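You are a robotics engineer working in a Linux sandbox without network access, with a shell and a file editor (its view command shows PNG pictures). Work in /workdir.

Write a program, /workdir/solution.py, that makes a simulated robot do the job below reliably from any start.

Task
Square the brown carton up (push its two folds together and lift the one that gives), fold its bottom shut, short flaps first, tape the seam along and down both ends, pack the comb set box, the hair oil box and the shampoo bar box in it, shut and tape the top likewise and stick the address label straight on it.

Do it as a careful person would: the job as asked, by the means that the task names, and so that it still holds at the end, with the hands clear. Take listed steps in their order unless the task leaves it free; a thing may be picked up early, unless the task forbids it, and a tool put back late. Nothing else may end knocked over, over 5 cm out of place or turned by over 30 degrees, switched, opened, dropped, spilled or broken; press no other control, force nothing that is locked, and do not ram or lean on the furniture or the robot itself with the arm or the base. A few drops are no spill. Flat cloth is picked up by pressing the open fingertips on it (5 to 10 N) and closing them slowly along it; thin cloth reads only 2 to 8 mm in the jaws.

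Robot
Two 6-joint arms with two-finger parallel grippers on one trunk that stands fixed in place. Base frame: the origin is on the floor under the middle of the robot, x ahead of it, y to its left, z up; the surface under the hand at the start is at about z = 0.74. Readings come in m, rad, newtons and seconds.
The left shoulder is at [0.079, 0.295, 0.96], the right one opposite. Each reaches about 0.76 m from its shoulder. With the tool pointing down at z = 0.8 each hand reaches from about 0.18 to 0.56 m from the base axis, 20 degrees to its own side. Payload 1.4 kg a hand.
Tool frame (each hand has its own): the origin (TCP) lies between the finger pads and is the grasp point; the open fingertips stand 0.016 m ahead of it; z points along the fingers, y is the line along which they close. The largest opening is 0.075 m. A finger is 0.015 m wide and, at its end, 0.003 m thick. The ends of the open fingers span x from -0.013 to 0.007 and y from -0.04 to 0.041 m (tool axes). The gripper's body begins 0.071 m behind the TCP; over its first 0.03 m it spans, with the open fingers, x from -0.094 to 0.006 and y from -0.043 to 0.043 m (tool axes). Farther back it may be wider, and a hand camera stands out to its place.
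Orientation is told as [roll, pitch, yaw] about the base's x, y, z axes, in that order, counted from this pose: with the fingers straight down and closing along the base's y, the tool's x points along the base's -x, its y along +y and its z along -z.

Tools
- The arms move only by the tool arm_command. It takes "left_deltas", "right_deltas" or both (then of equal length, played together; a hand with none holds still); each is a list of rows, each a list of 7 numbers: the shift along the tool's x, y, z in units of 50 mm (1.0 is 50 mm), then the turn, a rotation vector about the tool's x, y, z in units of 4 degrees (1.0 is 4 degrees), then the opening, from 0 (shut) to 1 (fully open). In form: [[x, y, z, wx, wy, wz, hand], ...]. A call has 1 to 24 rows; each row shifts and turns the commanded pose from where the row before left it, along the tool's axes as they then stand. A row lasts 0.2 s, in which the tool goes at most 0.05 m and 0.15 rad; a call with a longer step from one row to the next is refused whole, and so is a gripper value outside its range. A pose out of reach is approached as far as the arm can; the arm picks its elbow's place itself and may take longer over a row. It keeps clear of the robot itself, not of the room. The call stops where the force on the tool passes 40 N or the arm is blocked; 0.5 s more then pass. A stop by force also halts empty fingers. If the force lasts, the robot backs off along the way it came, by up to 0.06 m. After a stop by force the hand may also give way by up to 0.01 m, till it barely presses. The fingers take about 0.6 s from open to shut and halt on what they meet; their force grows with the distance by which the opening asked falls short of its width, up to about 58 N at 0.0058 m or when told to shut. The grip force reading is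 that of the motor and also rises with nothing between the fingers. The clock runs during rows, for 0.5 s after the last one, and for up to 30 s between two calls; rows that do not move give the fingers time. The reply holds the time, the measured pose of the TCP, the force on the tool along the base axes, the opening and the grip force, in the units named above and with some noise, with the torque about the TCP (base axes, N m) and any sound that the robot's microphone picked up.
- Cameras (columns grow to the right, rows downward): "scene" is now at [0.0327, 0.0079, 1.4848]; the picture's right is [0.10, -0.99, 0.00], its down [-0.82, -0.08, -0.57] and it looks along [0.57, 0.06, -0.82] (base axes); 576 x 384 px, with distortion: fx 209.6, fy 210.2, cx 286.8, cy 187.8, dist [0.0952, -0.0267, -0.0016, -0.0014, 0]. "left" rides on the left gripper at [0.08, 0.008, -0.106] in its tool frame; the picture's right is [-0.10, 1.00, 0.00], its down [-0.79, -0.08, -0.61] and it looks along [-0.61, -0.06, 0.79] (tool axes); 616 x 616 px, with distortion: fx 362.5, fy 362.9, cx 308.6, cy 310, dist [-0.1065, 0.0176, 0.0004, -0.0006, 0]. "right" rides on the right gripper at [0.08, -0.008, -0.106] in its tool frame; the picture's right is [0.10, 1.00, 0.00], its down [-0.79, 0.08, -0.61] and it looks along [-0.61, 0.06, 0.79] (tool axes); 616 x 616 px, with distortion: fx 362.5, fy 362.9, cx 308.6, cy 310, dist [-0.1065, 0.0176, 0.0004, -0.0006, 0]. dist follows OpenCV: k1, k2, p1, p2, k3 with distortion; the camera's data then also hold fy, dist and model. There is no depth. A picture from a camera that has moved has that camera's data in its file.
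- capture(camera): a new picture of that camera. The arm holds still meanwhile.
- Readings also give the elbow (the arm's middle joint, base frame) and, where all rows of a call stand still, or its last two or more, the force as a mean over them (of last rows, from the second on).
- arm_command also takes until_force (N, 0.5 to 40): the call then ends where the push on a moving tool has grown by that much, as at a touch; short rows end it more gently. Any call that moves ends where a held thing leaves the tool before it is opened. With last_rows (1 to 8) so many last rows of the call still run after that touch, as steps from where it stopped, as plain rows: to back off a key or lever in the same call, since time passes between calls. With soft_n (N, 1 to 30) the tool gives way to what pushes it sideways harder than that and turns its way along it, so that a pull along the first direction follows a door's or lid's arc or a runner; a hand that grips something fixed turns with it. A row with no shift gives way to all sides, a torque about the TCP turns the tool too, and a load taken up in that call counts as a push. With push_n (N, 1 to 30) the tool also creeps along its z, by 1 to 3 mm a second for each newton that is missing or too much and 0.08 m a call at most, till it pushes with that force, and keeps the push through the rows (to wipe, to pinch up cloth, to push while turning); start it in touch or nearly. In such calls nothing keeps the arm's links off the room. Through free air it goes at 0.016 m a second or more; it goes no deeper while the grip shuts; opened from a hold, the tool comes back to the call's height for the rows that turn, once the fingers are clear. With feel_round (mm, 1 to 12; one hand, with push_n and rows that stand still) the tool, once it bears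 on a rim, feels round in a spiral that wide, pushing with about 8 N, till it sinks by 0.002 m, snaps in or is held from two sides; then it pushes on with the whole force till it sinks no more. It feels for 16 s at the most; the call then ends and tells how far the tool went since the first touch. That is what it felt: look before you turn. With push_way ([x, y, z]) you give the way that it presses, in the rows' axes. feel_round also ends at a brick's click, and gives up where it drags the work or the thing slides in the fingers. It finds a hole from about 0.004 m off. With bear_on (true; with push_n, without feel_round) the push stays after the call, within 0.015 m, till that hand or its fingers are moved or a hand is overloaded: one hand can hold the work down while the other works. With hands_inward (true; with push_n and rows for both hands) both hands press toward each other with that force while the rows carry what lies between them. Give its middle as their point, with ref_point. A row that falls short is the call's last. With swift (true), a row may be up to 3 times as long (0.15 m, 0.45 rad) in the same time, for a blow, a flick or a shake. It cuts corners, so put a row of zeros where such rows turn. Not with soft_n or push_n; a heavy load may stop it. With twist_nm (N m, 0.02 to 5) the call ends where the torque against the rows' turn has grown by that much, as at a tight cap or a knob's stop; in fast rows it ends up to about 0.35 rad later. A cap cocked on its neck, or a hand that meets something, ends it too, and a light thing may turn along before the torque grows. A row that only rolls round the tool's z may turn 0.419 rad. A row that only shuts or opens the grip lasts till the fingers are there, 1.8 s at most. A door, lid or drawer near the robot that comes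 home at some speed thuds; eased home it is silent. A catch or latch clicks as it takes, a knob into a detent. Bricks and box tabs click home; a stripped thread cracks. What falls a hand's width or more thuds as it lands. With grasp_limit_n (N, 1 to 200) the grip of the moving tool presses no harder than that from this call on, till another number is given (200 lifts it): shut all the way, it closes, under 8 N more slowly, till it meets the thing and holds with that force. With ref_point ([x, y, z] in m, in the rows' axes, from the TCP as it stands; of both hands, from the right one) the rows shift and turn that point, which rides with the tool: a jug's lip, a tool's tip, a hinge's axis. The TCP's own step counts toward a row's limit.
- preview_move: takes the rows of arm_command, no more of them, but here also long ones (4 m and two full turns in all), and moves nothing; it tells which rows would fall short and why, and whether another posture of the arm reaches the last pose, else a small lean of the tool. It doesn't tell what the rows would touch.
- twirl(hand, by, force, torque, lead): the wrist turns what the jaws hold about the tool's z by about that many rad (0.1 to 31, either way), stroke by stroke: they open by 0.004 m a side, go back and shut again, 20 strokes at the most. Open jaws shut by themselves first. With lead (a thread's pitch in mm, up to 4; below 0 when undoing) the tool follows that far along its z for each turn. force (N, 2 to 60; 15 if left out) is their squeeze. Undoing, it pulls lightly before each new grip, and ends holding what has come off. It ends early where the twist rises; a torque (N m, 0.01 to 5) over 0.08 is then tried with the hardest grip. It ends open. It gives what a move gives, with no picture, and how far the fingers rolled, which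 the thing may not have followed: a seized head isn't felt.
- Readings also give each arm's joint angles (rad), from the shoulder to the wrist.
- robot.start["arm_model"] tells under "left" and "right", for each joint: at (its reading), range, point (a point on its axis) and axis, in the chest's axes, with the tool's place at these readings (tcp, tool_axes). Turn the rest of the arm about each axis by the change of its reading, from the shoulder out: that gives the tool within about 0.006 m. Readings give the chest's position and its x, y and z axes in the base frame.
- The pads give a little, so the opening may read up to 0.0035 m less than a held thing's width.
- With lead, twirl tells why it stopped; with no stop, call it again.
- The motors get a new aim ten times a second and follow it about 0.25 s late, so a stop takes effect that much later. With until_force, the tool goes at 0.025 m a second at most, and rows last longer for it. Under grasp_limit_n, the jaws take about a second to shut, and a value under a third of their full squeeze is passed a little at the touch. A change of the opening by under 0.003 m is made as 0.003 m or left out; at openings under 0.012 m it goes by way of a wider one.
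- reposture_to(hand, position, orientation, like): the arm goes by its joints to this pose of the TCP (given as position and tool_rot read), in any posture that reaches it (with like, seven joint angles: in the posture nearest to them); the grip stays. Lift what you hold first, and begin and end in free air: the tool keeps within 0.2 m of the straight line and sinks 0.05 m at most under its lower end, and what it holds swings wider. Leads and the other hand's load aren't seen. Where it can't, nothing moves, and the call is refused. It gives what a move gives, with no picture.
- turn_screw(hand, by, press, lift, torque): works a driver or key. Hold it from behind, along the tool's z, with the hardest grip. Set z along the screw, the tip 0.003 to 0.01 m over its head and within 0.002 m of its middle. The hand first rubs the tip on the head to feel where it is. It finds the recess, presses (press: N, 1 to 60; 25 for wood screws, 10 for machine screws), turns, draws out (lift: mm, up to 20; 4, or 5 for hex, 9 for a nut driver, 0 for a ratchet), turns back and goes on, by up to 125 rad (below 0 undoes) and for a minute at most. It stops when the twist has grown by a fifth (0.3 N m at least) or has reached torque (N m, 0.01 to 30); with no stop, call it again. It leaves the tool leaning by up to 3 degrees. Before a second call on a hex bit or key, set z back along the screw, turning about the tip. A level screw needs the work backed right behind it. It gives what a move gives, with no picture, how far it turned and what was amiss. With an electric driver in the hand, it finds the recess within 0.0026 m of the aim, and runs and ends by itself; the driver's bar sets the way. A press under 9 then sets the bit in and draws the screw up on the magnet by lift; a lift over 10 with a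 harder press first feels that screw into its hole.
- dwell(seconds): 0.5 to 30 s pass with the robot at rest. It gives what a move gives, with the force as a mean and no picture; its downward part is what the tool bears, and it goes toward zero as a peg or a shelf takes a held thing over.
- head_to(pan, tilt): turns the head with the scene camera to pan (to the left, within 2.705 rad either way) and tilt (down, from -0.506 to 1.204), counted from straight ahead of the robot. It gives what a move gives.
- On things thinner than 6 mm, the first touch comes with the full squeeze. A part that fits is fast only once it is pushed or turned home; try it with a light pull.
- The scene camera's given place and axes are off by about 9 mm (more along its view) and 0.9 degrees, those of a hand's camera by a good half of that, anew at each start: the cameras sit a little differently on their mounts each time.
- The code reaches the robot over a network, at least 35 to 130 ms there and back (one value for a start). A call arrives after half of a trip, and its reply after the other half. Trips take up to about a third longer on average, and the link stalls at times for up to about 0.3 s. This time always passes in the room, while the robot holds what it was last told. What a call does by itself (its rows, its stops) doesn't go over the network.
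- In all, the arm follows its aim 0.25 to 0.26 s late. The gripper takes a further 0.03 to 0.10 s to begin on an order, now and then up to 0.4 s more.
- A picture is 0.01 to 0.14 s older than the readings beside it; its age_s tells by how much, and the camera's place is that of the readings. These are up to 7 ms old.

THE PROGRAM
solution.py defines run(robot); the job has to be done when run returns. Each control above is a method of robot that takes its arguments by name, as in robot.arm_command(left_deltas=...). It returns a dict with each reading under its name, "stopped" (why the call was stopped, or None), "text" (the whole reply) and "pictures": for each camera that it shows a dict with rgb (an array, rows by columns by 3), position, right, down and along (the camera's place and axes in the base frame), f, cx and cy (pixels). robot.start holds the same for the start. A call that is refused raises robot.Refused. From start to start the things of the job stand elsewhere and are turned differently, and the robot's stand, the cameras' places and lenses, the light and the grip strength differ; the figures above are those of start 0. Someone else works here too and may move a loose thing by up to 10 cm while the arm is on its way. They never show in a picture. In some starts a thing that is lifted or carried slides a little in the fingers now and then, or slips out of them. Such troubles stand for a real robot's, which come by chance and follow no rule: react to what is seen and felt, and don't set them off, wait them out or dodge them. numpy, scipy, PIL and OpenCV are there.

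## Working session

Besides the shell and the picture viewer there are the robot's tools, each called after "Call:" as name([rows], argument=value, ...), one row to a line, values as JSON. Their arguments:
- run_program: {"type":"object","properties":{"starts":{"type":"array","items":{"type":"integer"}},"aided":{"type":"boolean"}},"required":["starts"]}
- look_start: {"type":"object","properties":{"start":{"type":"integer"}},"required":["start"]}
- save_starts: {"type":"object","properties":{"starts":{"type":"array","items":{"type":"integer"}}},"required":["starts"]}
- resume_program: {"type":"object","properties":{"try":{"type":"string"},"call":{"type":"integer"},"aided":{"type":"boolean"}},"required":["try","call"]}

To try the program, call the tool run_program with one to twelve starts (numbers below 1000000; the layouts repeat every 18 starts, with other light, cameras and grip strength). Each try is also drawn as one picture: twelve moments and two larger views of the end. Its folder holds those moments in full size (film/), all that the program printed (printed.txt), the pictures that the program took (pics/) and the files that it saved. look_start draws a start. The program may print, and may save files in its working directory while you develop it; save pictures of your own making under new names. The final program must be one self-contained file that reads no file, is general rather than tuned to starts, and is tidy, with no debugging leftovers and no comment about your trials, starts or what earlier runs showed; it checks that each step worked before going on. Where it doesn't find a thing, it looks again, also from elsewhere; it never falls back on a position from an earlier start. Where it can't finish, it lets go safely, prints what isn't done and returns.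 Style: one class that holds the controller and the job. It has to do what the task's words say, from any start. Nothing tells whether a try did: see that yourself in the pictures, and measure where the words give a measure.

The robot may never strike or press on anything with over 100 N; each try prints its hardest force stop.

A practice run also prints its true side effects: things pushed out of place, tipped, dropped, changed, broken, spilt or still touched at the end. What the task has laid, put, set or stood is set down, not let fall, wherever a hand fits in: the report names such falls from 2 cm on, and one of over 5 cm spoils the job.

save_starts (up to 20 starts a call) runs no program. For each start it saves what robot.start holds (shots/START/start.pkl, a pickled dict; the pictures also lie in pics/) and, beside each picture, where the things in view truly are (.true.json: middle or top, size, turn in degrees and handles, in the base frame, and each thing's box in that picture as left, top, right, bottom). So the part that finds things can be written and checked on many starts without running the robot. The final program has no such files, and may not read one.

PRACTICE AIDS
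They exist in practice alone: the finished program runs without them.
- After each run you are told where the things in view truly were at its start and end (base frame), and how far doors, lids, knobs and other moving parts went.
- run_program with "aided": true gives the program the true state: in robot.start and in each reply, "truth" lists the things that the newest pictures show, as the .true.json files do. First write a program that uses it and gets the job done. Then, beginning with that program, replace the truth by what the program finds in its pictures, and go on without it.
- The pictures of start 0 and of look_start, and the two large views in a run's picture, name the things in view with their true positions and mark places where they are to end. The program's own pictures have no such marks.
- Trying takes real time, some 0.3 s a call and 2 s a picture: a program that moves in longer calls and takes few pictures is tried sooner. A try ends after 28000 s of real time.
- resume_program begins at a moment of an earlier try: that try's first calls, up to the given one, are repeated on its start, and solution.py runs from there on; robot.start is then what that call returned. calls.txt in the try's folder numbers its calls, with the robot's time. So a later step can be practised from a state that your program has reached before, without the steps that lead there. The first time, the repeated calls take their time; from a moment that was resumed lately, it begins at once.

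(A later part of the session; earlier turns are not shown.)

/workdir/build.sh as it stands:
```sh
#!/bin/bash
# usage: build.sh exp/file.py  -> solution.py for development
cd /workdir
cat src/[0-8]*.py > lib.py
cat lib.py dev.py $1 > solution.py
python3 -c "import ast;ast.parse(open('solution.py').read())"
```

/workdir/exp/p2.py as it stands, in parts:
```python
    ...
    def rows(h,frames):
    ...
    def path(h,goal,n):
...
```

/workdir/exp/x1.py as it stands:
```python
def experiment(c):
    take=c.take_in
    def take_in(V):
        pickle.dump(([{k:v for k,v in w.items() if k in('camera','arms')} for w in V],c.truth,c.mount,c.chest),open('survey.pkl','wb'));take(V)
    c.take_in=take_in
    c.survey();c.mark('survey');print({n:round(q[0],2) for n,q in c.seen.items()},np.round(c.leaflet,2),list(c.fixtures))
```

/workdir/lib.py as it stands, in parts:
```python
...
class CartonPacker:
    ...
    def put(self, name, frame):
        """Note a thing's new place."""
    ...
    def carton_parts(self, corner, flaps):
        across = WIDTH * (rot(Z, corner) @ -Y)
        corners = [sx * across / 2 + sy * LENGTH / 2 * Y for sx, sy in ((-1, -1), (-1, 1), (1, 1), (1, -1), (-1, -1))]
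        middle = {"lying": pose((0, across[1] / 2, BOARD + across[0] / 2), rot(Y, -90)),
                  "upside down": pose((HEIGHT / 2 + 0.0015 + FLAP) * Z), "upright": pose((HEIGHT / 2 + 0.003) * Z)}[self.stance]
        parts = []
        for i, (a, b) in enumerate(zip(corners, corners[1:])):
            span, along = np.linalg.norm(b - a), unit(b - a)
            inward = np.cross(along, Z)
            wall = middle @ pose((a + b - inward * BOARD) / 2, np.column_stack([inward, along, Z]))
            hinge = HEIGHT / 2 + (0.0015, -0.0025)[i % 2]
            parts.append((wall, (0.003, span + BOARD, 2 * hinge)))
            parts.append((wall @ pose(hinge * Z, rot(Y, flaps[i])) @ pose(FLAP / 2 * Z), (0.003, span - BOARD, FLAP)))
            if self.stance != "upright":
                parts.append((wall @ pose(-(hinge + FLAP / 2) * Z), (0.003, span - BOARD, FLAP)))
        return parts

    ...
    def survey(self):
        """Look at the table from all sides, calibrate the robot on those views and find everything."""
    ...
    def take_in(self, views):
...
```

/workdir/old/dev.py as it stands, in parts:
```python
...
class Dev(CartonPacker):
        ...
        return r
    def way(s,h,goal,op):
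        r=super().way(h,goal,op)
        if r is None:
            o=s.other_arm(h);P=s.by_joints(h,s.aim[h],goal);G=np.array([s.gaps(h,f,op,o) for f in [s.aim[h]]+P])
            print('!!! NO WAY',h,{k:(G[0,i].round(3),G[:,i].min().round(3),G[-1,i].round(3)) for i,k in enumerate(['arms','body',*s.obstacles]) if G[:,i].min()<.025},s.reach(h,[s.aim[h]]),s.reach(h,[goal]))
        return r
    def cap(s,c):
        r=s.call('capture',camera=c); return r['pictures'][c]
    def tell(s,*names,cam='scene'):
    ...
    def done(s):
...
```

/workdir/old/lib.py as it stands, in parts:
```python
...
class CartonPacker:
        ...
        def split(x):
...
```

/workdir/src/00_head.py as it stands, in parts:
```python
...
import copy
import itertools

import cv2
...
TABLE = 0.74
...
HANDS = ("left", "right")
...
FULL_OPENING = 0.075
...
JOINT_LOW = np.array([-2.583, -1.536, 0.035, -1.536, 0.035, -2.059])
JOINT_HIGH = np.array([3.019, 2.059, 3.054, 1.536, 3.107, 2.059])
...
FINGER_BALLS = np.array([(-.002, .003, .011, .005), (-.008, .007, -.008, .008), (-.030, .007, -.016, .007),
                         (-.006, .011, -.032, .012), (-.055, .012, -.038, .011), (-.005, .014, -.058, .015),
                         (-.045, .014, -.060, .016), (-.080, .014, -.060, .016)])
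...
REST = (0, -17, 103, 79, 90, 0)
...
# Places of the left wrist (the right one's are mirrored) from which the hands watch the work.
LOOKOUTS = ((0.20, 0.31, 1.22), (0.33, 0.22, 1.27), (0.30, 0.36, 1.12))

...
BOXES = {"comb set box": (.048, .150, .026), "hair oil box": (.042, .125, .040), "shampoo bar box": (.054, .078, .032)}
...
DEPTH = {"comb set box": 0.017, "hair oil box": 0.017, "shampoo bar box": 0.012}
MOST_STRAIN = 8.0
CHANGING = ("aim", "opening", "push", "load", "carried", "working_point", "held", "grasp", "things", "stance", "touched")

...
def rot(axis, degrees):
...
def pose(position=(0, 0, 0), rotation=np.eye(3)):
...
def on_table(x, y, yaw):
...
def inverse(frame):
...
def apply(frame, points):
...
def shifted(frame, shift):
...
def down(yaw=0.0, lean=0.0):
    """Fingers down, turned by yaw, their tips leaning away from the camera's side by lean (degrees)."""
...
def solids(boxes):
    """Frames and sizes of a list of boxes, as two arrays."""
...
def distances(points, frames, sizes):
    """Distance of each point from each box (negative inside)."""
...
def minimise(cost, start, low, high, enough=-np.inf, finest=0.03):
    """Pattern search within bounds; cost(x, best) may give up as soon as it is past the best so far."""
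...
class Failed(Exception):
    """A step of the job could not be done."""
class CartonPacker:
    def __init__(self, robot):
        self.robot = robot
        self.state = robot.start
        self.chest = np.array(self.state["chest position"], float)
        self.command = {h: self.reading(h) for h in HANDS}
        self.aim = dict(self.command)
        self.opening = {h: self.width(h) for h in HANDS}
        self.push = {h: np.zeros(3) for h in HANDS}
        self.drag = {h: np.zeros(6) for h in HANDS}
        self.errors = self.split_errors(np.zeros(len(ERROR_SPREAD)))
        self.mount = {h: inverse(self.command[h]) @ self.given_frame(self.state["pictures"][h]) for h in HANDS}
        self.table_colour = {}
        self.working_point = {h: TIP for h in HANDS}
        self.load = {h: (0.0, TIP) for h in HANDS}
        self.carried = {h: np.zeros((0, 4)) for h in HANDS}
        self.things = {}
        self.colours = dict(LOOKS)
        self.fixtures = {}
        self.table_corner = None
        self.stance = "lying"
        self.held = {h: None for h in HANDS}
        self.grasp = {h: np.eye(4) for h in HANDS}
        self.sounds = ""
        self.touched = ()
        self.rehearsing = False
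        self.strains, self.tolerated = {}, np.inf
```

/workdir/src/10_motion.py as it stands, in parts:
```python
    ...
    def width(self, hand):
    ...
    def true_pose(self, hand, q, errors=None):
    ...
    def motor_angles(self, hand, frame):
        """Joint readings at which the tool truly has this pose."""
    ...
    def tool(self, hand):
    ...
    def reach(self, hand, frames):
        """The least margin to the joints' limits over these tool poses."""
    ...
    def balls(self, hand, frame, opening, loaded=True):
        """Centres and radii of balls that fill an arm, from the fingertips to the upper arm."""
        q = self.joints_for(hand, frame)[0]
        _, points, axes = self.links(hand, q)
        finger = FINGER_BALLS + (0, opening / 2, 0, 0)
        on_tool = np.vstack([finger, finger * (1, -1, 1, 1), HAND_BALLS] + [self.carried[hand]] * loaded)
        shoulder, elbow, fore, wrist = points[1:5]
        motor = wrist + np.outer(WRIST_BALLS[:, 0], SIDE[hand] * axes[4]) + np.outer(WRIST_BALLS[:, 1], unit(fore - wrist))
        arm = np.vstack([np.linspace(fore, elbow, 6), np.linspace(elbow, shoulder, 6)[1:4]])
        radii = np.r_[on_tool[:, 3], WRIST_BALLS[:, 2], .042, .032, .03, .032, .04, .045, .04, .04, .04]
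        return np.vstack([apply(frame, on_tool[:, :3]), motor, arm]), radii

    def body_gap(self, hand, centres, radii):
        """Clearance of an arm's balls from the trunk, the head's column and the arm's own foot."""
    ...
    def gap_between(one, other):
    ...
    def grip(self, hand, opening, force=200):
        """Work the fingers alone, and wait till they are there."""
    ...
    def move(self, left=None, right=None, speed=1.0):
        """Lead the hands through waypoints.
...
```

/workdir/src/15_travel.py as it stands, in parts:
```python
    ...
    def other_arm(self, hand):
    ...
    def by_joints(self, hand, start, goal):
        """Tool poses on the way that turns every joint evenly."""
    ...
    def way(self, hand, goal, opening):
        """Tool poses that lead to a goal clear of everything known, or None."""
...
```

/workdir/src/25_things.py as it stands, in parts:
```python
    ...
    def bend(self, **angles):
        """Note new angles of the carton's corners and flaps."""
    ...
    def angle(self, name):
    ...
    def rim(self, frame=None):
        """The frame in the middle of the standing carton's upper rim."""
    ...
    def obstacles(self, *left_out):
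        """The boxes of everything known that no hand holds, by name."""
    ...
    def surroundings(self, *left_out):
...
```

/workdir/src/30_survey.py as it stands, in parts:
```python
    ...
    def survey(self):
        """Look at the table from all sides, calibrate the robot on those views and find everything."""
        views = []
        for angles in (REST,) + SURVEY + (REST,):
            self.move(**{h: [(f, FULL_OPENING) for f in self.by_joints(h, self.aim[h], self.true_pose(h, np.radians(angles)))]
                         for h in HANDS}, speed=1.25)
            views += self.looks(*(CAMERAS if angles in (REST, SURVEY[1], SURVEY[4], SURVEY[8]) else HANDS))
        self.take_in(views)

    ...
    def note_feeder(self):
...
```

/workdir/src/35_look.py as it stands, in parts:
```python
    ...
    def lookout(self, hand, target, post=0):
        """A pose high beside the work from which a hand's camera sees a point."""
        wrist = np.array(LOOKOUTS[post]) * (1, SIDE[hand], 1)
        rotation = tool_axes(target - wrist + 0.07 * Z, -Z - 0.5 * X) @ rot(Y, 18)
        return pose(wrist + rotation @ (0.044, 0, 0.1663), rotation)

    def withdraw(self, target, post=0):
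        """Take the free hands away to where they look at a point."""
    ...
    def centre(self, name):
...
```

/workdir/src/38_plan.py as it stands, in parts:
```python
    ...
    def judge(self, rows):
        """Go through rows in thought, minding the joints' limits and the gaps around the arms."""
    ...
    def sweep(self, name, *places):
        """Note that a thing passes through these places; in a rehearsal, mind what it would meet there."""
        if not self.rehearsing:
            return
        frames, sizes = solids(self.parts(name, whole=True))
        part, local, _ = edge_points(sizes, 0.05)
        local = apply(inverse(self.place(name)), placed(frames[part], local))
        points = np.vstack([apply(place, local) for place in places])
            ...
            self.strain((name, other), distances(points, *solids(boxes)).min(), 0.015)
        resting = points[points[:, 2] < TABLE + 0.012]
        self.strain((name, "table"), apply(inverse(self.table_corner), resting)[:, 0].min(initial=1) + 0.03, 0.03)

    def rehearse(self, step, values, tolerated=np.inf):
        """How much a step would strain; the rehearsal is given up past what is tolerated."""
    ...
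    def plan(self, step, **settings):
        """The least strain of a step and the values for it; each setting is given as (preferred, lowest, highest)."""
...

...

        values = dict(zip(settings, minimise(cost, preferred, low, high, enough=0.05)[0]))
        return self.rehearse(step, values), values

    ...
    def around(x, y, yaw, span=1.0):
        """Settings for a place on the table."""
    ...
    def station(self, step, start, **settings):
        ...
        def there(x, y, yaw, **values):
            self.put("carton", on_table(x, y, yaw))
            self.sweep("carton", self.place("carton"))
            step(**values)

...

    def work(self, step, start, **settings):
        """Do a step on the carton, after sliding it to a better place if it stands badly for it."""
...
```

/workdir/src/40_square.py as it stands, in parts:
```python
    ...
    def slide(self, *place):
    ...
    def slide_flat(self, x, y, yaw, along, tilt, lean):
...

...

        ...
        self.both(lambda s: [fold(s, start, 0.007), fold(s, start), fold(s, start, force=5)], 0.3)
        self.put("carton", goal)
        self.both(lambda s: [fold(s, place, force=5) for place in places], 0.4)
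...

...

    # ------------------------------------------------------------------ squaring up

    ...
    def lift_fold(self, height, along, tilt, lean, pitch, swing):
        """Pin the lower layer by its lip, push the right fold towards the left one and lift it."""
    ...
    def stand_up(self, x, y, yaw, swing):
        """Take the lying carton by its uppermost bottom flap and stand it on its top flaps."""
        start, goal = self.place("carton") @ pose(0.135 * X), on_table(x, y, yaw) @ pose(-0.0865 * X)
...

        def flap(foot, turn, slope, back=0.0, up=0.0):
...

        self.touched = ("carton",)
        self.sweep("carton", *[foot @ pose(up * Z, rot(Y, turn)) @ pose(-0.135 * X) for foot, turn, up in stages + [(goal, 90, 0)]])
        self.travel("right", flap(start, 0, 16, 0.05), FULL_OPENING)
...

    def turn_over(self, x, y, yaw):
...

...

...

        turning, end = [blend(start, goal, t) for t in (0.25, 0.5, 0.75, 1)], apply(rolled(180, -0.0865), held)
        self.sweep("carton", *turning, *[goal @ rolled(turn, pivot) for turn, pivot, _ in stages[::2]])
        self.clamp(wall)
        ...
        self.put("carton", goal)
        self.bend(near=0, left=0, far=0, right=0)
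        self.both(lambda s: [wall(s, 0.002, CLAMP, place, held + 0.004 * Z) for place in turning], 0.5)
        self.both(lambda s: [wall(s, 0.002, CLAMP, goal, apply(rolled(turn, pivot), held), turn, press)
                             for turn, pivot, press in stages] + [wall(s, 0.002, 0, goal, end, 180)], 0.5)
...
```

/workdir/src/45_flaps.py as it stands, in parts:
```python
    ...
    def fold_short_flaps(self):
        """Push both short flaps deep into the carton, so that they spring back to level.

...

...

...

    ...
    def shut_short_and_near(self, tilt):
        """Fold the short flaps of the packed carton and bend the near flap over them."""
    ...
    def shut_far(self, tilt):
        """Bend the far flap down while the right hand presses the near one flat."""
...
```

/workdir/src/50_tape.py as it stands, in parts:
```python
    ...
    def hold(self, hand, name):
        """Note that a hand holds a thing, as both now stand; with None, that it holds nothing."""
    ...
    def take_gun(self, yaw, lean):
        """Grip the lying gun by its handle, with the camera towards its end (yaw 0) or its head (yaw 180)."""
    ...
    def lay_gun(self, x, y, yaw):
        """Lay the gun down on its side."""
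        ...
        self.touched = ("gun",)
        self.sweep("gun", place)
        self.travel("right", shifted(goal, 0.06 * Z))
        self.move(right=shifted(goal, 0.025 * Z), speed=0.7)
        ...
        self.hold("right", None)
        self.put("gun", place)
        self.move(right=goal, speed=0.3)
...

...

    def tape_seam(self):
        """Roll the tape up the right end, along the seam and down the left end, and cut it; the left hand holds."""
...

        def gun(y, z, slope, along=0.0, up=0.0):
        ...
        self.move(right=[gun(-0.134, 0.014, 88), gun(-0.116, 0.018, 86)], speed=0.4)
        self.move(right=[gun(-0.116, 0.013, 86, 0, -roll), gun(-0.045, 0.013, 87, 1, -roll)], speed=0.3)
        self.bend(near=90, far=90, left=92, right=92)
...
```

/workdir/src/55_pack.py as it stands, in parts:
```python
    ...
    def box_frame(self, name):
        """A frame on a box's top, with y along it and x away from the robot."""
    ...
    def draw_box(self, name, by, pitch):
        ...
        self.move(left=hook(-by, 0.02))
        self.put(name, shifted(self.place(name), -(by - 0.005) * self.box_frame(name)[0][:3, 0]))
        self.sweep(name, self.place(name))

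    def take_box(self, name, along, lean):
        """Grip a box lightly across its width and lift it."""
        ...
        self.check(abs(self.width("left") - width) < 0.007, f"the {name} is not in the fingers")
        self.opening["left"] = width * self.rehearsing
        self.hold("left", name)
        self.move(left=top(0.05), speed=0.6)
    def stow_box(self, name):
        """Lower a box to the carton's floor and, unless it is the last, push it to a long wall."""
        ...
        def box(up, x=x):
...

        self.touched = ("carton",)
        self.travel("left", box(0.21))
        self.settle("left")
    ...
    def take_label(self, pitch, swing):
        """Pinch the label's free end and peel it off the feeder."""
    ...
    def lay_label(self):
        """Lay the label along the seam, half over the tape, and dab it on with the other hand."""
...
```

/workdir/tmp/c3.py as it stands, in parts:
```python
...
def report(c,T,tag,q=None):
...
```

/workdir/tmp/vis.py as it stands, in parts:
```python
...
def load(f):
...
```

```bash
cd /workdir && python3 - <<'E'
p='src/55_pack.py';s=open(p).read()
s=s.replace('''        self.opening["left"] = width * self.rehearsing
''','');open(p,'w').write(s)
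p='src/10_motion.py';s=open(p).read()
s=s.replace('''        finger = FINGER_BALLS + (0, opening / 2, 0, 0)
''','''        finger = FINGER_BALLS + (0, max(opening, BOXES.get(self.held[hand], (0,))[0]) / 2, 0, 0)
''');open(p,'w').write(s)
E
cat > src/60_job.py <<'E'

    # ------------------------------------------------------------------ the job

    def back_off(self):
        """After trouble: stop pushing, let go of the carton and lift the hands off it."""
        for h in HANDS:
            with contextlib.suppress(Failed):
                if self.held[h] and self.width(h) < 0.004 and self.held[h] != "label":
                    self.hold(h, None)
                self.move(**{h: (self.tool(h), 0 * Z)})
                if not self.held[h] and self.opening[h] < self.width(h) - 0.001:
                    self.grip(h, min(self.width(h) + 0.02, FULL_OPENING))
                if self.aim[h][2, 3] < 1.05:
                    self.move(**{h: shifted(self.aim[h] @ pose(-0.03 * Z), 0.02 * Z)}, speed=0.5)

    def until(self, done, what, step, name="carton"):
        """Try a step, looking at the result each time, till it is done."""
        for attempt in range(TRIES):
            if done():
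                return
            try:
                step(attempt)
            except Failed as trouble:
                print(f"Trouble in trying to {what}: {trouble}.")
                self.back_off()
            self.observe(name)
        self.check(done(), f"could not {what}")

    def square_up(self):
        fold = {"along": (-0.042, -0.09, 0.05), "tilt": (25, 10, 30), "lean": (30, 0, 40)}
        pin = {"pitch": (48, 44, 60), "swing": (15, 0, 50)}
        held = []

        def whole(pitch, swing, **values):
            self.lift_fold(0.009, pitch=pitch, swing=swing, **values)
            self.overfold(134, -0.01, 55, 20, pitch, swing)
            self.stand_up(*STATIONS["short flaps"], 35)

        def lift(attempt):
            self.make_room(whole, STATIONS["squaring"], **fold, **pin)
            self.do(functools.partial(self.lift_fold, 0.009 + 0.0015 * (0, -1, 1, -2)[attempt % 4]), **fold, **pin)

        def overfold(_):
            corner = self.angle("corner")
            to = np.clip(held[-1] * 90 / corner, held[-1] + 3, 146) if held and corner > 70 else 131
            self.do(functools.partial(self.overfold, to), along=(-0.01, -0.04, 0.03), tilt=(55, 45, 65), lean=(20, 0, 40), **pin)
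            held.append(to)

        self.until(lambda: self.angle("corner") > 25, "open the flat carton", lift)
        self.until(lambda: self.angle("corner") > 87, "square the carton up", overfold)

    def stand_on_top(self):
        def attempt(_):
            self.do(self.stand_up, **self.around(*STATIONS["short flaps"], 0.5), swing=(30, 10, 60))

        self.until(lambda: self.stance == "upside down", "stand the carton on its top", attempt)

    def shut_bottom(self):
        self.until(lambda: min(self.angle("left"), self.angle("right")) > 70, "fold the short bottom flaps",
                   lambda _: self.work(self.fold_short_flaps, STATIONS["short flaps"]))
        for name in ("near", "far"):
            self.until(lambda: self.angle(name) > 30, f"fold the {name} bottom flap",
                       lambda _: self.work(functools.partial(self.fold_long_flap, name), STATIONS["long flaps"], tilt=(76, 40, 85)))

    def shut_top(self):
        self.until(lambda: min(self.angle("left"), self.angle("right")) > 70 and self.angle("near") > 30, "fold the top flaps",
                   lambda _: self.work(self.shut_short_and_near, STATIONS["top flaps"], tilt=(76, 40, 85)))
        self.until(lambda: self.angle("far") > 30, "fold the far top flap",
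                   lambda _: self.work(self.shut_far, STATIONS["top flaps"], tilt=(48, 40, 85)))

    def fetch_gun(self):
        """Get the gun into the right hand, head towards the camera."""
        take = functools.partial(self.take_gun, 180, -15)
        self.observe("gun")
        if self.plan(take)[0] > 1.5:
            self.do(self.turn_gun, **self.around(*STATIONS["gun"]), lean=(5, -15, 25))
            self.observe("gun")
        self.do(take)

    def tape(self):
        def armed():
            self.hold("right", "gun")
            self.grasp["right"] = inverse(pose((-0.06, -0.018, 0.022), down(180, -15)))
            self.put("gun", self.aim["right"] @ self.grasp["right"])
            self.hold("right", "gun")
            self.tape_seam()

        def attempt(_):
            if not self.held["right"]:
                self.make_room(armed, STATIONS["taping"])
                self.fetch_gun()
                self.spot = (*self.things["gun"][:2], self.things["gun"][5])
            self.do(self.tape_seam)
            self.withdraw(self.centre("carton"))
            self.do(self.lay_gun, **self.around(*self.spot, 0.3))

        self.until(lambda: min(self.angle("near"), self.angle("far")) > 80, "tape the seam", attempt)

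    def turn_upright(self):
        self.until(lambda: self.stance == "upright", "turn the carton over",
                   lambda _: self.do(self.turn_over, **self.around(*STATIONS["turning"], 0.6)))

    def pack(self, name):
        def both_steps(**values):
            self.take_box(name, **values)
            self.stow_box(name)

        settings = {"along": (0, -0.015, 0.015), "lean": (16, 6, 24)}
        self.observe(name)
        if self.plan(functools.partial(self.take_box, name), **settings)[0] > 2:
            self.do(functools.partial(self.draw_box, name), by=(0.05, 0.035, 0.06), pitch=(45, 35, 60))
            self.observe(name)
        self.work(both_steps, STATIONS["packing"], **settings)
        self.withdraw(self.centre("carton"))
        del self.things[name]

    def return_gun(self):
        self.observe("gun")

        def back(lean, **place):
            self.take_gun(0, lean)
            self.lay_gun(**place)

        self.do(back, lean=(5, -15, 25), **self.around(*self.gun_home, 0.1))
        self.observe("gun")

    def label(self):
        def both_steps(**values):
            self.take_label(**values)
            self.lay_label()

        self.observe("label")
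        self.work(both_steps, STATIONS["taping"], pitch=(25, 18, 40), swing=(0, -50, 50))
        self.withdraw(self.centre("carton"))

    def stages(self):
        self.gun_home = (*self.things["gun"][:2], self.things["gun"][5])
        return [self.square_up, self.stand_on_top, self.shut_bottom, self.tape, self.turn_upright,
                *[functools.partial(self.pack, name) for name in BOXES], self.shut_top, self.tape, self.return_gun, self.label]
E
python3 - <<'E'
p='/workdir/src/00_head.py';s=open(p).read()
s=s.replace("import itertools\n","import functools\nimport itertools\n")
s=s.replace('''MOST_STRAIN = 8.0
''','''MOST_STRAIN, TRIES = 8.0, 5
STATIONS = {"squaring": (0.47, -0.04, 0), "short flaps": (0.43, -0.07, 10), "long flaps": (0.43, -0.07, 15),
            "taping": (0.415, -0.075, 48), "turning": (0.41, -0.05, 5), "packing": (0.42, -0.04, 5),
            "top flaps": (0.44, -0.11, 13), "gun": (0.47, -0.42, 66)}
''');open(p,'w').write(s)
p='/workdir/src/38_plan.py';s=open(p).read()
a=s.index('    def work(self')
s=s[:a]+'''    def make_room(self, step, start, **settings):
        """Slide the carton to a better place if it stands badly for a step."""
        for _ in range(2):
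            strain = self.plan(step, **settings)[0]
            if strain < 0.7:
                return
            least, place = self.station(step, start, **settings)
            if least > strain - 0.5:
                return
            self.slide(*place)
            self.observe("carton")

    def work(self, step, start, **settings):
        self.make_room(step, start, **settings)
        self.do(step, **settings)
'''
s=s.replace('''        values = dict(zip(settings, minimise(cost, preferred, low, high, enough=0.05)[0]))
''','''        values = dict(zip(settings, minimise(cost, preferred, low, high, enough=0.05)[0])) if settings else {}
''')
open(p,'w').write(s)
E
cat > tmp/dry.py <<'E'
# offline run of the whole job on the model: python3 tmp/dry.py layouts [stages]
import sys,json,glob,pickle,time,os;sys.path.insert(0,'/workdir')
from lib import *
np.set_printoptions(precision=3,suppress=True,linewidth=220,legacy='1.25')
def nm(f): return getattr(f,'__name__',None) or f.func.__name__+str(tuple(round(a,3) if isinstance(a,float) else a for a in f.args))
def top(c): return ' '.join(f"{'-'.join(k) if isinstance(k,tuple) else k}={v:.1f}" for k,v in sorted(c.strains.items(),key=lambda t:-t[1]) if v>.15)
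class Dry(CartonPacker):
    quiet=.5
    def call(s,*a,**k): return s.state
    def play(s,rows):
        for h in rows: s.opening[h],s.push[h],s.aim[h]=rows[h][-1]
    def settle(s,*a,**k): pass
    def check(s,c,m):
        if 'fingers' not in m: super().check(c,m)
    def observe(s,n): s.withdraw(s.centre(n))
    def glance(s,n): pass
    def back_off(s): raise Failed('gave up')
    def do(s,step,**k):
        t=time.time();st,v=s.plan(step,**k)
        if st>=s.quiet or 'slide' in nm(step): print(f"   {nm(step)} {st:.2f}",{a:round(b,3 if abs(b)<1 else 0) for a,b in v.items()},top(s),f'{time.time()-t:.0f}s')
        step(**v)
    def station(s,step,start,**k):
        t=time.time();r=super().station(step,start,**k)
        if r[0]>=s.quiet: print(f'     station {nm(step)} {r[0]:.2f}',np.array(r[1]),top(s),f'{time.time()-t:.0f}s')
        return r
def layout(n):
    class R: start=pickle.load(open(f'/workdir/shots/{n}/start.pkl','rb'))
    c=Dry(R);f=sorted(glob.glob(f'/workdir/tmp/lay_{n}.pkl'))
    if f:
        d=pickle.load(open(f[0],'rb'));c.__dict__.update({k:d[k] for k in('things','fixtures','errors','table_corner')})
    else:
        T={t['name']:t for f in glob.glob(f'/workdir/shots/{n}/pics/*.true.json') for t in json.load(open(f))['things']}
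        b=T['brown carton'];c.things['carton']=np.r_[b['centre'][:2],TABLE,0,0,b['yaw']+90,2,0,0,0,0];C=c.place('carton')
        g=T.get('red tape gun',dict(centre=apply(C,(0,-.37,0)),yaw=b['yaw']+90));c.things['gun']=np.r_[g['centre'][:2],TABLE,0,0,g['yaw']]
        for k in[*BOXES,'label']: t=T[k if k!='label' else 'address label'];c.things[k]=np.r_[t['centre'],0,0,t['yaw']+90]
        c.note_feeder();c.table_corner=pose((0,0,0))@C@pose((-.19,.48,0))
        c.fixtures['table']=c.table_corner @ pose((1, -1, -0.1)), (2.02, 2, 0.2);c.fixtures['wall']=c.table_corner @ pose((0, 0.1, 0)), (4, 0.2, 2)
        c.fixtures['leaflet']=C@pose((.29,-.19,0),rot(Y,18))@pose((.04,0,.1425)),(.09,.44,.285)
    for h in HANDS: c.aim[h]=c.true_pose(h,np.radians(REST))
    return c
if __name__=='__main__':
    for n in map(int,sys.argv[1].split(',')):
        c=layout(n);print('LAYOUT',n,c.things['carton'][[0,1,5]],'gun',c.things['gun'][[0,1,5]]);t=time.time()
        if len(sys.argv)>3: c.quiet=float(sys.argv[3])
        try:
            for st in c.stages()[:int(sys.argv[2]) if len(sys.argv)>2 else None]: st()
        except Failed as e: print('   FAILED in',nm(st),e)
        print(f'   {time.time()-t:.0f}s')
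E
cat > tmp/mklay.py <<'E'
from c3 import *
for r in sys.argv[1:]:
    c,V,T=survey(r);c.calibrate=lambda v:0;c.take_in(V);report(c,T,r,c.seen)
    pickle.dump({k:getattr(c,k) for k in('things','fixtures','errors','table_corner')},open(f'/workdir/tmp/lay_{int(r.split("start")[1])%18}.pkl','wb'))
E
export OMP_NUM_THREADS=1; ./build.sh exp/x1.py; (python3 tmp/mklay.py 068_start{4,13,16,17} &) ; timeout 550 python3 tmp/dry.py 0 20 0
```

```text
LAYOUT 0 [ 0.486 -0.035  1.   ] gun [ 0.492 -0.405  1.   ]
     station whole 7.31 [  0.551  -0.039 -12.691] arms=6.4 carton-feeder=0.4 carton-label=0.3 carton-hair oil box=0.2 14s
   slide_flat 0.11 {'x': 0.552, 'y': -0.035, 'yaw': -13.0, 'along': -0.072, 'tilt': 10.0, 'lean': 12.0}  3s
     station whole 7.31 [  0.551  -0.039 -12.691] arms=6.4 carton-feeder=0.4 carton-label=0.3 carton-hair oil box=0.2 14s
   lift_fold(0.009,) 0.31 {'along': 0.001, 'tilt': 16.0, 'lean': 35.0, 'pitch': 45.0, 'swing': 15.0} carton-hair oil box=0.2 2s
   overfold(131,) 0.55 {'along': -0.01, 'tilt': 55.0, 'lean': 20.0, 'pitch': 48.0, 'swing': 15.0} carton-hair oil box=0.2 carton-feeder=0.2 carton-label=0.2 1s
   stand_up 0.00 {'x': 0.43, 'y': -0.07, 'yaw': 10.0, 'swing': 30.0}  0s
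   fold_short_flaps 0.04 {}  0s
   fold_long_flap('near',) 0.00 {'tilt': 76.0}  0s
   fold_long_flap('far',) 0.00 {'tilt': 76.0}  0s
     station armed 3.23 [ 0.463 -0.075 62.4  ] arms=3.2 1s
   slide_standing 398.89 {'x': 0.448, 'y': -0.06, 'yaw': 58.0, 'left': 1.0, 'right': 60.0} right-reach=398.9 3s
Trouble in trying to tape the seam: the right arm finds no free way.
   FAILED in tape gave up
   55s
```

```bash
cd /workdir && export OMP_NUM_THREADS=1 && python3 - <<'E'
p='tmp/dry.py';s=open(p).read()
s=s.replace('''={v:.1f}" for''','''={v:.1f}@{c.where.get(k)}" for''')
s=s.replace('''    def settle(s,''','''    where={}
    def strain(s,w,m,c):
        if s.tolerated==np.inf and max(0,1-m/c)**2>s.strains.get(w,0):
            f=sys._getframe(1)
            while f.f_code.co_name in('judge','move','travel','both','sweep'): f=f.f_back
            s.where[w]=f'{f.f_code.co_name}+{f.f_lineno-f.f_code.co_firstlineno}'
        super().strain(w,m,c)
    def settle(s,''')
open(p,'w').write(s)
E
cat > tmp/d2.py <<'E'
from dry import *
c=layout(0);c.withdraw(c.centre('carton'))
for h in HANDS: print(c.aim[h][:3,3],np.degrees(c.motor_angles(h,c.aim[h])))
def r(f,**k): print(nm(f),round(c.rehearse(f,k),2),top(c))
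def whole():
    c.lift_fold(.009,-.042,25,30,48,10);c.overfold(134,-.01,55,20,48,25);c.stand_up(.43,-.07,10,30)
r(whole)
def armed():
    c.grasp["right"] = inverse(pose((-0.06, -0.018, 0.022), down(180, -15)));c.put("gun", c.aim["right"] @ c.grasp["right"]);c.hold("right", "gun");c.tape_seam()
for st in('upside down','upright'):
    c.stance=st;c.bend(corner=90,near=45,far=45,left=96,right=96)
    c.put('carton',on_table(.415,-.075,47));r(armed)
    if st!='upright': r(c.turn_over,x=.41,y=-.05,yaw=5)
    c.put('carton',on_table(.44,-.11,13));r(c.slide_standing,x=.42,y=-.075,yaw=49,left=0,right=52)
E
python3 tmp/d2.py
```

```text
[0.203 0.238 1.064] [ -4.042 -28.81  108.967  87.175  55.694 -36.286]
[ 0.207 -0.274  1.052] [ -4.123 -29.729 109.633  84.084  72.061 -20.914]
whole 23.97 arms=22.3@stand_up+11 carton-label=0.7@overfold+19 carton-feeder=0.6@overfold+19 carton-hair oil box=0.3@overfold+19
armed 3.21 arms=3.2@tape_seam+29
turn_over 5.42 carton-table=5.3@turn_over+16
slide_standing 0.55 right-reach=0.4@slide_standing+13
armed 3.51 arms=3.2@tape_seam+29 right-body=0.3@tape_seam+37
slide_standing 0.9 left-body=0.7@slide_standing+13 carton-table=0.2@slide_standing+8
```

```bash
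cd /workdir && export OMP_NUM_THREADS=1 && python3 - <<'E'
p='src/38_plan.py';s=open(p).read()
s=s.replace('''        resting = points[points[:, 2] < TABLE + 0.012]
        self.strain((name, "table"), apply(inverse(self.table_corner), resting)[:, 0].min(initial=1) + 0.03, 0.03)
''','''        self.strain((name, "table"), apply(inverse(self.table_corner), places[-1][:3, 3])[0] - 0.085, 0.025)
''')
open(p,'w').write(s)
p='src/40_square.py';s=open(p).read()
s=s.replace('''for turn, pivot, _ in stages[::2]])''','''for turn, pivot, _ in stages[:-1:2]], goal)''')
s=s.replace('''        self.sweep("carton", *[foot @ pose(up * Z, rot(Y, turn)) @ pose(-0.135 * X) for foot, turn, up in stages + [(goal, 90, 0)]])''','''        self.sweep("carton", *[foot @ pose(up * Z, rot(Y, turn)) @ pose(-0.135 * X) for foot, turn, up in stages])''')
s=s.replace('''        self.put("carton", on_table(x, y, yaw))
        self.move(right=[flap(foot''','''        self.put("carton", on_table(x, y, yaw))
        self.sweep("carton", self.place("carton"))
        self.move(right=[flap(foot''')
open(p,'w').write(s)
p='src/60_job.py';s=open(p).read()
s=s.replace('''            self.overfold(134, -0.01, 55, 20, pitch, swing)
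''','''            self.overfold(134, -0.01, 55, 20, pitch, swing)
            self.withdraw(self.centre("carton"))
''');open(p,'w').write(s)
E
./build.sh exp/x1.py
cat > tmp/d2.py <<'E'
from dry import *
c=layout(0);c.withdraw(c.centre('carton'))
def r(f,**k): print(nm(f),round(c.rehearse(f,k),2),top(c))
def gb(a,b):
    D=np.linalg.norm(a[0][:,None]-b[0],axis=2)-a[1][:,None]-b[1]
    if D.min()<.022: print(round(D.min(),3),np.unravel_index(D.argmin(),D.shape),apply(inverse(c.rim()),c.aim['left'][:3,3]),c.opening['left'],apply(inverse(c.rim()),apply(c.aim['right'],c.working_point['right'])))
    return D.min()
c.gap_between=gb
def armed():
    c.grasp["right"] = inverse(pose((-0.06, -0.018, 0.022), down(180, -15)));c.put("gun", c.aim["right"] @ c.grasp["right"]);c.hold("right", "gun");c.tape_seam()
c.stance='upside down';c.bend(corner=90,near=45,far=45,left=96,right=96)
c.put('carton',on_table(.415,-.075,47));r(armed)
E
python3 tmp/d2.py
```

```text
-0.002 (23, 3) [0.    0.084 0.016] 0.06 [-0.    -0.045  0.013]
-0.002 (23, 3) [0.    0.084 0.016] 0.06 [-0.    -0.045  0.013]
0.001 (23, 4) [0.    0.094 0.046] 0.06 [-0.    -0.045  0.013]
0.021 (23, 2) [0.017 0.075 0.044] 0.0 [-0.    -0.045  0.013]
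armed 3.21 arms=3.2@tape_seam+29
```

```bash
cd /workdir && export OMP_NUM_THREADS=1 && python3 - <<'E'
p='src/50_tape.py';s=open(p).read()
s=s.replace("def tape_seam(self):","def tape_seam(self, midway):").replace("gun(-0.045, 0.013, 87, 1, -roll)","gun(-0.045, 0.013, midway, 1, -roll)");open(p,'w').write(s)
p='src/60_job.py';s=open(p).read()
s=s.replace('''        def armed():
            self.hold("right", "gun")
''','''        slopes = {"midway": (80, 70, 88)}

        def armed(**values):
''').replace("            self.tape_seam()","            self.tape_seam(**values)").replace('STATIONS["taping"])','STATIONS["taping"], **slopes)').replace("self.do(self.tape_seam)","self.do(self.tape_seam, **slopes)");open(p,'w').write(s)
E
./build.sh exp/x1.py
cat > tmp/d2.py <<'E'
from dry import *
c=layout(0);c.withdraw(c.centre('carton'))
def r(f,**k): print(nm(f),k,round(c.rehearse(f,k),2),top(c))
def armed(m):
    c.grasp["right"] = inverse(pose((-0.06, -0.018, 0.022), down(180, -15)));c.put("gun", c.aim["right"] @ c.grasp["right"]);c.hold("right", "gun");c.tape_seam(m)
for st in('upside down','upright'):
  c.stance=st;c.bend(corner=90,near=45,far=45,left=96,right=96)
  c.put('carton',on_table(.415,-.075,47))
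  for m in(87,80,74): r(armed,m=m)
E
python3 tmp/d2.py; timeout 550 python3 tmp/dry.py 0 20 0
```

```text
armed {'m': 87} 3.21 arms=3.2@tape_seam+29
armed {'m': 80} 12.42 arms=12.4@tape_seam+31
armed {'m': 74} 12.61 arms=12.6@tape_seam+29
armed {'m': 87} 3.51 arms=3.2@tape_seam+29 right-body=0.3@tape_seam+37
armed {'m': 80} 12.71 arms=12.4@tape_seam+31 right-body=0.3@tape_seam+37
armed {'m': 74} 12.91 arms=12.6@tape_seam+29 right-body=0.3@tape_seam+37
LAYOUT 0 [ 0.486 -0.035  1.   ] gun [ 0.492 -0.405  1.   ]
     station whole 19.32 [ 0.56  -0.044 -9.559] carton-table=18.5@stand_up+10 carton-feeder=0.4@overfold+19 carton-gun=0.3@there+2 11s
   slide_flat 0.13 {'x': 0.559, 'y': -0.041, 'yaw': -7.0, 'along': -0.084, 'tilt': 10.0, 'lean': 13.0}  3s
     station whole 19.32 [ 0.56  -0.044 -9.559] carton-table=18.5@stand_up+10 carton-feeder=0.4@overfold+19 carton-gun=0.3@there+2 11s
   lift_fold(0.009,) 0.01 {'along': -0.077, 'tilt': 27.0, 'lean': 25.0, 'pitch': 47.0, 'swing': 32.0}  1s
   overfold(131,) 0.37 {'along': -0.01, 'tilt': 55.0, 'lean': 20.0, 'pitch': 48.0, 'swing': 15.0} carton-feeder=0.3@overfold+19 1s
   stand_up 1.47 {'x': 0.505, 'y': -0.051, 'yaw': -12.0, 'swing': 30.0} carton-table=1.5@stand_up+10 1s
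   fold_short_flaps 0.04 {}  0s
     station fold_long_flap('near',) 0.00 [ 0.43 -0.07 15.  ]  0s
   slide_standing 0.00 {'x': 0.431, 'y': -0.07, 'yaw': 15.0, 'left': 15.0, 'right': 60.0}  0s
   fold_long_flap('near',) 0.00 {'tilt': 76.0}  0s
   fold_long_flap('far',) 0.00 {'tilt': 68.0}  0s
     station armed 1.59 [ 0.407 -0.129 71.031] arms=1.6@tape_seam+31 2s
   slide_standing 397.56 {'x': 0.392, 'y': -0.114, 'yaw': 67.0, 'left': 11.0, 'right': 60.0} right-reach=396.9@slide_standing+13 carton-table=0.4@slide_standing+8 left-reach=0.2@slide_standing+13 2s
Trouble in trying to tape the seam: the right arm finds no free way.
   FAILED in tape gave up
   45s
```

```bash
cd /workdir && export OMP_NUM_THREADS=1 && python3 - <<'E'
def sub(p,*pairs):
    s=open(p).read()
    for a,b in zip(pairs[::2],pairs[1::2]):
        assert a in s,(p,a)
        s=s.replace(a,b)
    open(p,'w').write(s)
open('/workdir/tmp/sub.py','w').write('''def sub(p,*pairs):
    p='/workdir/'+p if not p.startswith('/') else p
    s=open(p).read()
    for a,b in zip(pairs[::2],pairs[1::2]):
        assert a in s,(p,a)
        s=s.replace(a,b)
    open(p,'w').write(s)
''')
sub('src/38_plan.py','''        self.strain((name, "table"), apply(inverse(self.table_corner), places[-1][:3, 3])[0] - 0.085, 0.025)
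''','''
    def stand(self, name, place):
        """Note that a thing comes to stand at a place; in a rehearsal, mind that it has room there."""
        self.put(name, place)
        self.sweep(name, place)
        if self.rehearsing:
            self.strain((name, "table"), apply(inverse(self.table_corner), place[:3, 3])[0] - 0.07, 0.03)
''','''            self.put("carton", on_table(x, y, yaw))
            self.sweep("carton", self.place("carton"))
''','''            self.stand("carton", on_table(x, y, yaw))
''')
sub('src/40_square.py','''        self.put("carton", on_table(x, y, yaw))
        self.sweep("carton", self.place("carton"))
''','''        self.stand("carton", on_table(x, y, yaw))
''','self.put("carton", goal)','self.stand("carton", goal)','stages[:-1:2]], goal)','stages[::2]])',
'''        self.stand("carton", goal)
        self.bend(near=0, left=0, far=0, right=0)
''','''        self.bend(near=0, left=0, far=0, right=0)
        self.stand("carton", goal)
''')
sub('src/50_tape.py','''        self.sweep("gun", place)
''','','self.put("gun", place)','self.stand("gun", place)','def tape_seam(self, midway):','def tape_seam(self, midway, slope):','gun(-0.045, 0.013, midway, 1, -roll)','gun(midway, 0.013, slope, 1, -roll)')
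sub('src/55_pack.py','''        self.put(name, shifted(self.place(name), -(by - 0.005) * self.box_frame(name)[0][:3, 0]))
        self.sweep(name, self.place(name))
''','''        self.stand(name, shifted(self.place(name), -(by - 0.005) * self.box_frame(name)[0][:3, 0]))
''')
sub('src/60_job.py','{"midway": (80, 70, 88)}','{"midway": (-0.045, -0.07, -0.03), "slope": (89, 84, 100)}')
E
./build.sh exp/x1.py;  timeout 550 python3 tmp/dry.py 0 20 0
```

```text
LAYOUT 0 [ 0.486 -0.035  1.   ] gun [ 0.492 -0.405  1.   ]
     station whole 0.79 [ 0.56  -0.044 -9.559] carton-feeder=0.4@overfold+19 carton-gun=0.3@stand+3 7s
   slide_flat 0.13 {'x': 0.559, 'y': -0.041, 'yaw': -7.0, 'along': -0.084, 'tilt': 10.0, 'lean': 13.0}  3s
     station whole 0.79 [ 0.56  -0.044 -9.559] carton-feeder=0.4@overfold+19 carton-gun=0.3@stand+3 7s
   lift_fold(0.009,) 0.01 {'along': -0.077, 'tilt': 27.0, 'lean': 25.0, 'pitch': 47.0, 'swing': 32.0}  1s
   overfold(131,) 0.37 {'along': -0.01, 'tilt': 55.0, 'lean': 20.0, 'pitch': 48.0, 'swing': 15.0} carton-feeder=0.3@overfold+19 1s
   stand_up 0.00 {'x': 0.43, 'y': -0.07, 'yaw': 10.0, 'swing': 30.0}  0s
   fold_short_flaps 0.04 {}  0s
   fold_long_flap('near',) 0.00 {'tilt': 76.0}  0s
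   fold_long_flap('far',) 0.00 {'tilt': 76.0}  0s
     station armed 0.00 [ 0.422 -0.078 47.223]  1s
   slide_standing 0.00 {'x': 0.422, 'y': -0.078, 'yaw': 47.0, 'left': 0.0, 'right': 60.0}  0s
Trouble in trying to tape the seam: the right arm finds no free way.
   FAILED in tape gave up
   35s
```

```bash
cd /workdir && export OMP_NUM_THREADS=1 && python3 - <<'E'
import sys;sys.path.insert(0,'tmp')
from sub import sub
sub('tmp/dry.py','''    def settle(s,''','''    def way(s,h,goal,op):
        t=time.time();r=super().way(h,goal,op)
        if r is None or time.time()-t>3:
            f=sys._getframe(2);P=[s.aim[h]]+s.by_joints(h,s.aim[h],goal);B=[s.balls(h,p,op) for p in P];o=s.other_arm(h)
            G={'arms':[s.gap_between(b,o)-.012 for b in B],'body':[s.body_gap(h,*b)-.012 for b in B],**{n:[(distances(b[0],*solids(x))-b[1][:,None]).min() for b in B] for n,x in s.obstacles().items()}}
            print('   NO WAY' if r is None else '   slow way',h,f'{f.f_code.co_name}+{f.f_lineno-f.f_code.co_firstlineno}',{k:np.array([g[0],min(g),g[-1]]) for k,g in G.items() if min(g)<.025},round(s.reach(h,[s.aim[h]]),2),round(s.reach(h,[goal]),2),f'{time.time()-t:.0f}s')
        return r
    def settle(s,''')
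E
timeout 550 python3 tmp/dry.py 0 20 1 | tail -5
```

```text
   slide_standing 0.00 {'x': 0.422, 'y': -0.078, 'yaw': 47.0, 'left': 0.0, 'right': 60.0}  0s
   NO WAY right withdraw+4 {'carton': array([ 0.003, -0.   ,  0.205])} 0.31 0.08 0s
Trouble in trying to tape the seam: the right arm finds no free way.
   FAILED in tape gave up
   36s
```

```bash
cd /workdir && export OMP_NUM_THREADS=1 && cat > src/15_travel.py <<'E'

    # ------------------------------------------------------------------ ways through free air

    def by_joints(self, hand, start, end):
        """Tool poses on the way that turns every joint evenly, from one set of angles to another."""
        count = int(np.abs(start - end).max() / 0.095) + 1
        return (self.true_pose(hand, start + (end - start) * t) for t in np.arange(1, count + 1) / count)

    def way(self, hand, goal, opening):
        """Joint angles that lead to a goal clear of everything known, or None. A tree of ways grows from each end."""
        other, boxes, ends = HANDS[hand == "left"], self.surroundings(), (self.aim[hand], goal)
        other = self.balls(other, self.aim[other], self.opening[other])

        def gaps(frame):
            centres, radii = self.balls(hand, frame, opening)
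            return np.r_[self.gap_between((centres, radii), other) - 0.012, self.body_gap(hand, centres, radii) - 0.012,
                         np.min(distances(centres, *boxes) - radii[:, None], axis=0)]

        def clear(frame):
            needed = [gap + 0.1 * max(0.02, np.linalg.norm(frame[:3, 3] - end[:3, 3])) - 0.005 for gap, end in zip(tight, ends)]
            return np.all(gaps(frame) > np.minimum(np.minimum(*needed), 0.022))

        def free(start, end):
            return all(map(clear, self.by_joints(hand, start, end)))

        tight, chance = [gaps(end) for end in ends], np.random.default_rng(0)
        trees = [[[self.motor_angles(hand, end)]] for end in ends]
        for i in range(2500):
            branch = trees[i % 2][chance.integers(len(trees[i % 2]))]
            if i:
                q = branch[-1] + chance.normal(size=6) * chance.choice((0.04, 0.1, 0.25))
                frame = self.true_pose(hand, q)
                if self.reach(hand, [frame]) < 0.04 or not np.allclose(self.motor_angles(hand, frame), q, atol=0.05) \
                        or not free(branch[-1], q):
                    continue
                branch = branch + [q]
                trees[i % 2].append(branch)
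            facing = min(trees[1 - i % 2], key=lambda b: np.linalg.norm(b[-1] - branch[-1]))
            if free(branch[-1], facing[-1]):
                stops = (branch + facing[::-1])[::-1 if i % 2 else 1]
                for k in range(len(stops) - 2, 0, -1):
                    if free(stops[k - 1], stops[k + 1]):
                        del stops[k]
                return stops
        return None

    def travel(self, hand, goal, opening=None):
        """Go to a pose through free air, with a short halt at each bend of the way."""
        opening = self.opening[hand] if opening is None else opening
        if self.rehearsing:
            return self.judge({hand: [(opening, 0 * Z, goal)]})
        stops = self.way(hand, goal, max(opening, self.opening[hand]))
        self.check(stops, f"the {hand} arm finds no free way")
        legs = [list(self.by_joints(hand, start, end)) for start, end in zip(stops, stops[1:])]
        path = [frame for leg in legs for frame in leg + leg[-1:]][:-2] + [goal]
        self.move(**{hand: [(frame, opening, 0 * Z) for frame in path]}, speed=1.25)
E
python3 - <<'E'
import sys;sys.path.insert(0,'tmp')
from sub import sub
sub('src/30_survey.py','self.by_joints(h, self.aim[h], self.true_pose(h, np.radians(angles)))','self.by_joints(h, self.motor_angles(h, self.aim[h]), np.radians(angles))')
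sub('src/35_look.py','''        return pose(wrist + rotation @ (0.044, 0, 0.1663), rotation)
''','''        q = self.motor_angles(hand, pose(wrist + rotation @ (0.044, 0, 0.1663), rotation))
        return self.true_pose(hand, np.clip(q, JOINT_LOW + 0.12, JOINT_HIGH - 0.12))
''')
sub('src/00_head.py','(0.20, 0.31, 1.22)','(0.22, 0.32, 1.2)')
sub('tmp/dry.py',"P=[s.aim[h]]+s.by_joints(h,s.aim[h],goal);B=[s.balls(h,p,op) for p in P];o=s.other_arm(h)","P=[s.aim[h]]+list(s.by_joints(h,s.motor_angles(h,s.aim[h]),s.motor_angles(h,goal)));B=[s.balls(h,p,op) for p in P];o=HANDS[h=='left'];o=s.balls(o,s.aim[o],s.opening[o])")
E
./build.sh exp/x1.py;  timeout 550 python3 tmp/dry.py 0 20 0 | tail -n +13
```

```text
   turn_gun 0.00 {'x': 0.47, 'y': -0.42, 'yaw': 66.0, 'lean': 5.0}  0s
   take_gun(180, -15) 0.00 {}  0s
   tape_seam 0.00 {'midway': -0.045, 'slope': 89.0}  0s
   lay_gun 0.00 {'x': 0.47, 'y': -0.42, 'yaw': 66.0}  0s
   turn_over 0.08 {'x': 0.41, 'y': -0.056, 'yaw': 6.0}  2s
     station both_steps 2.30 [ 0.42 -0.04  5.  ] left-comb set box=2.2@stow_box+26 2s
   both_steps 2.30 {'along': 0.002, 'lean': 17.0} left-comb set box=2.2@stow_box+26 1s
     station both_steps 5.15 [ 0.42 -0.04  5.  ] left-hair oil box=5.1@stow_box+26 2s
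   both_steps 5.15 {'along': 0.0, 'lean': 16.0} left-hair oil box=5.1@stow_box+26 1s
   draw_box('shampoo bar box',) 0.00 {'by': 0.05, 'pitch': 45.0}  0s
   both_steps 0.00 {'along': 0.0, 'lean': 16.0}  0s
   shut_short_and_near 0.03 {'tilt': 77.0}  0s
     station shut_far 0.01 [ 0.446 -0.116 22.222]  0s
   slide_standing 0.00 {'x': 0.446, 'y': -0.116, 'yaw': 22.0, 'left': 0.0, 'right': 45.0}  0s
   shut_far 0.01 {'tilt': 40.0}  0s
     station armed 0.02 [ 0.467 -0.075 47.828]  3s
   slide_standing 0.01 {'x': 0.461, 'y': -0.067, 'yaw': 47.0, 'left': -2.0, 'right': 58.0}  4s
   take_gun(180, -15) 0.00 {}  0s
   tape_seam 0.59 {'midway': -0.045, 'slope': 89.0} arms=0.6@tape_seam+35 1s
   lay_gun 0.00 {'x': 0.47, 'y': -0.42, 'yaw': 66.0}  0s
   back 0.00 {'lean': 5.0, 'x': 0.492, 'y': -0.405, 'yaw': 1.0}  0s
   both_steps 0.00 {'pitch': 25.0, 'swing': 0.0}  0s
   66s
```

```bash
cd /workdir && export OMP_NUM_THREADS=1 && python3 - <<'E'
import sys;sys.path.insert(0,'tmp')
from sub import sub
sub('src/55_pack.py','''        self.touched = ("carton",)
        self.travel("left", box(0.21))''','''        self.touched = ("carton", name)
        self.travel("left", box(0.21))''')
sub('src/60_job.py','''    def shut_top(self):
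''','''    def shut_top(self):
        def whole(near, far):
            self.shut_short_and_near(near)
            self.withdraw(self.centre("carton"))
            self.shut_far(far)

        self.make_room(whole, STATIONS["top flaps"], near=(76, 40, 85), far=(48, 40, 85))
''')
sub('tmp/dry.py',"if st>=s.quiet or 'slide' in nm(step): print(","if st<s.quiet and 'slide' in nm(step): print('   slide',np.array([v['x'],v['y'],v['yaw']]))\n        if st>=s.quiet: print(")
E
./build.sh exp/x1.py; (timeout 570 python3 tmp/dry.py 13,1,8,12 20 .7 > tmp/a.txt &); timeout 570 python3 tmp/dry.py 16,10,7 20 .7 > tmp/b.txt; sleep 5; cat tmp/a.txt tmp/b.txt | cut -c1-260
```

```text
LAYOUT 16 [ 0.433 -0.042  8.076] gun [  0.449  -0.447 -10.596]
   slide [  0.46   -0.079 -22.976]
   slow way left withdraw+4 {'body': array([0.013, 0.013, 0.071]), 'table': array([0.012, 0.012, 0.285]), 'carton': array([ 0.046, -0.009,  0.234])} 0.53 0.12 5s
   slide [ 0.422 -0.078 47.223]
   slide [ 0.493 -0.104 12.407]
   slide [ 0.461 -0.063 47.438]
   77s
LAYOUT 10 [ 0.337 -0.001 -5.   ] gun [ 0.386 -0.396 28.   ]
   slide_flat 2.11 {'x': 0.419, 'y': -0.001, 'yaw': -15.0, 'along': 0.037, 'tilt': 10.0, 'lean': 35.0} left-shampoo bar box=1.9@slide_flat+16 carton-shampoo bar box=0.2@stand+3 3s
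   slide [  0.427  -0.011 -11.309]
   NO WAY left withdraw+4 {'body': array([-0.022, -0.022,  0.075]), 'table': array([0.019, 0.019, 0.281]), 'carton': array([ 0.027, -0.017,  0.181])} 0.35 0.12 11s
   FAILED in square_up the left arm finds no free way
   59s
LAYOUT 7 [ 0.488 -0.05  -5.   ] gun [ 0.524 -0.425 -6.   ]
   slow way left withdraw+4 {'table': array([0.012, 0.012, 0.289]), 'carton': array([ 0.009, -0.003,  0.336])} 0.98 0.12 3s
   slow way left withdraw+4 {'body': array([0.022, 0.022, 0.068]), 'table': array([0.013, 0.013, 0.288]), 'carton': array([ 0.046, -0.014,  0.233])} 0.8 0.16 4s
   slide [ 0.422 -0.078 47.223]
     station both_steps 1.88 [ 0.414 -0.048  1.475] left-label=1.9@take_box+12 1s
   both_steps 1.88 {'along': 0.005, 'lean': 24.0} left-label=1.9@take_box+12 0s
   slide [ 0.482 -0.113 10.787]
   slide [ 0.459 -0.065 47.276]
   46s
```

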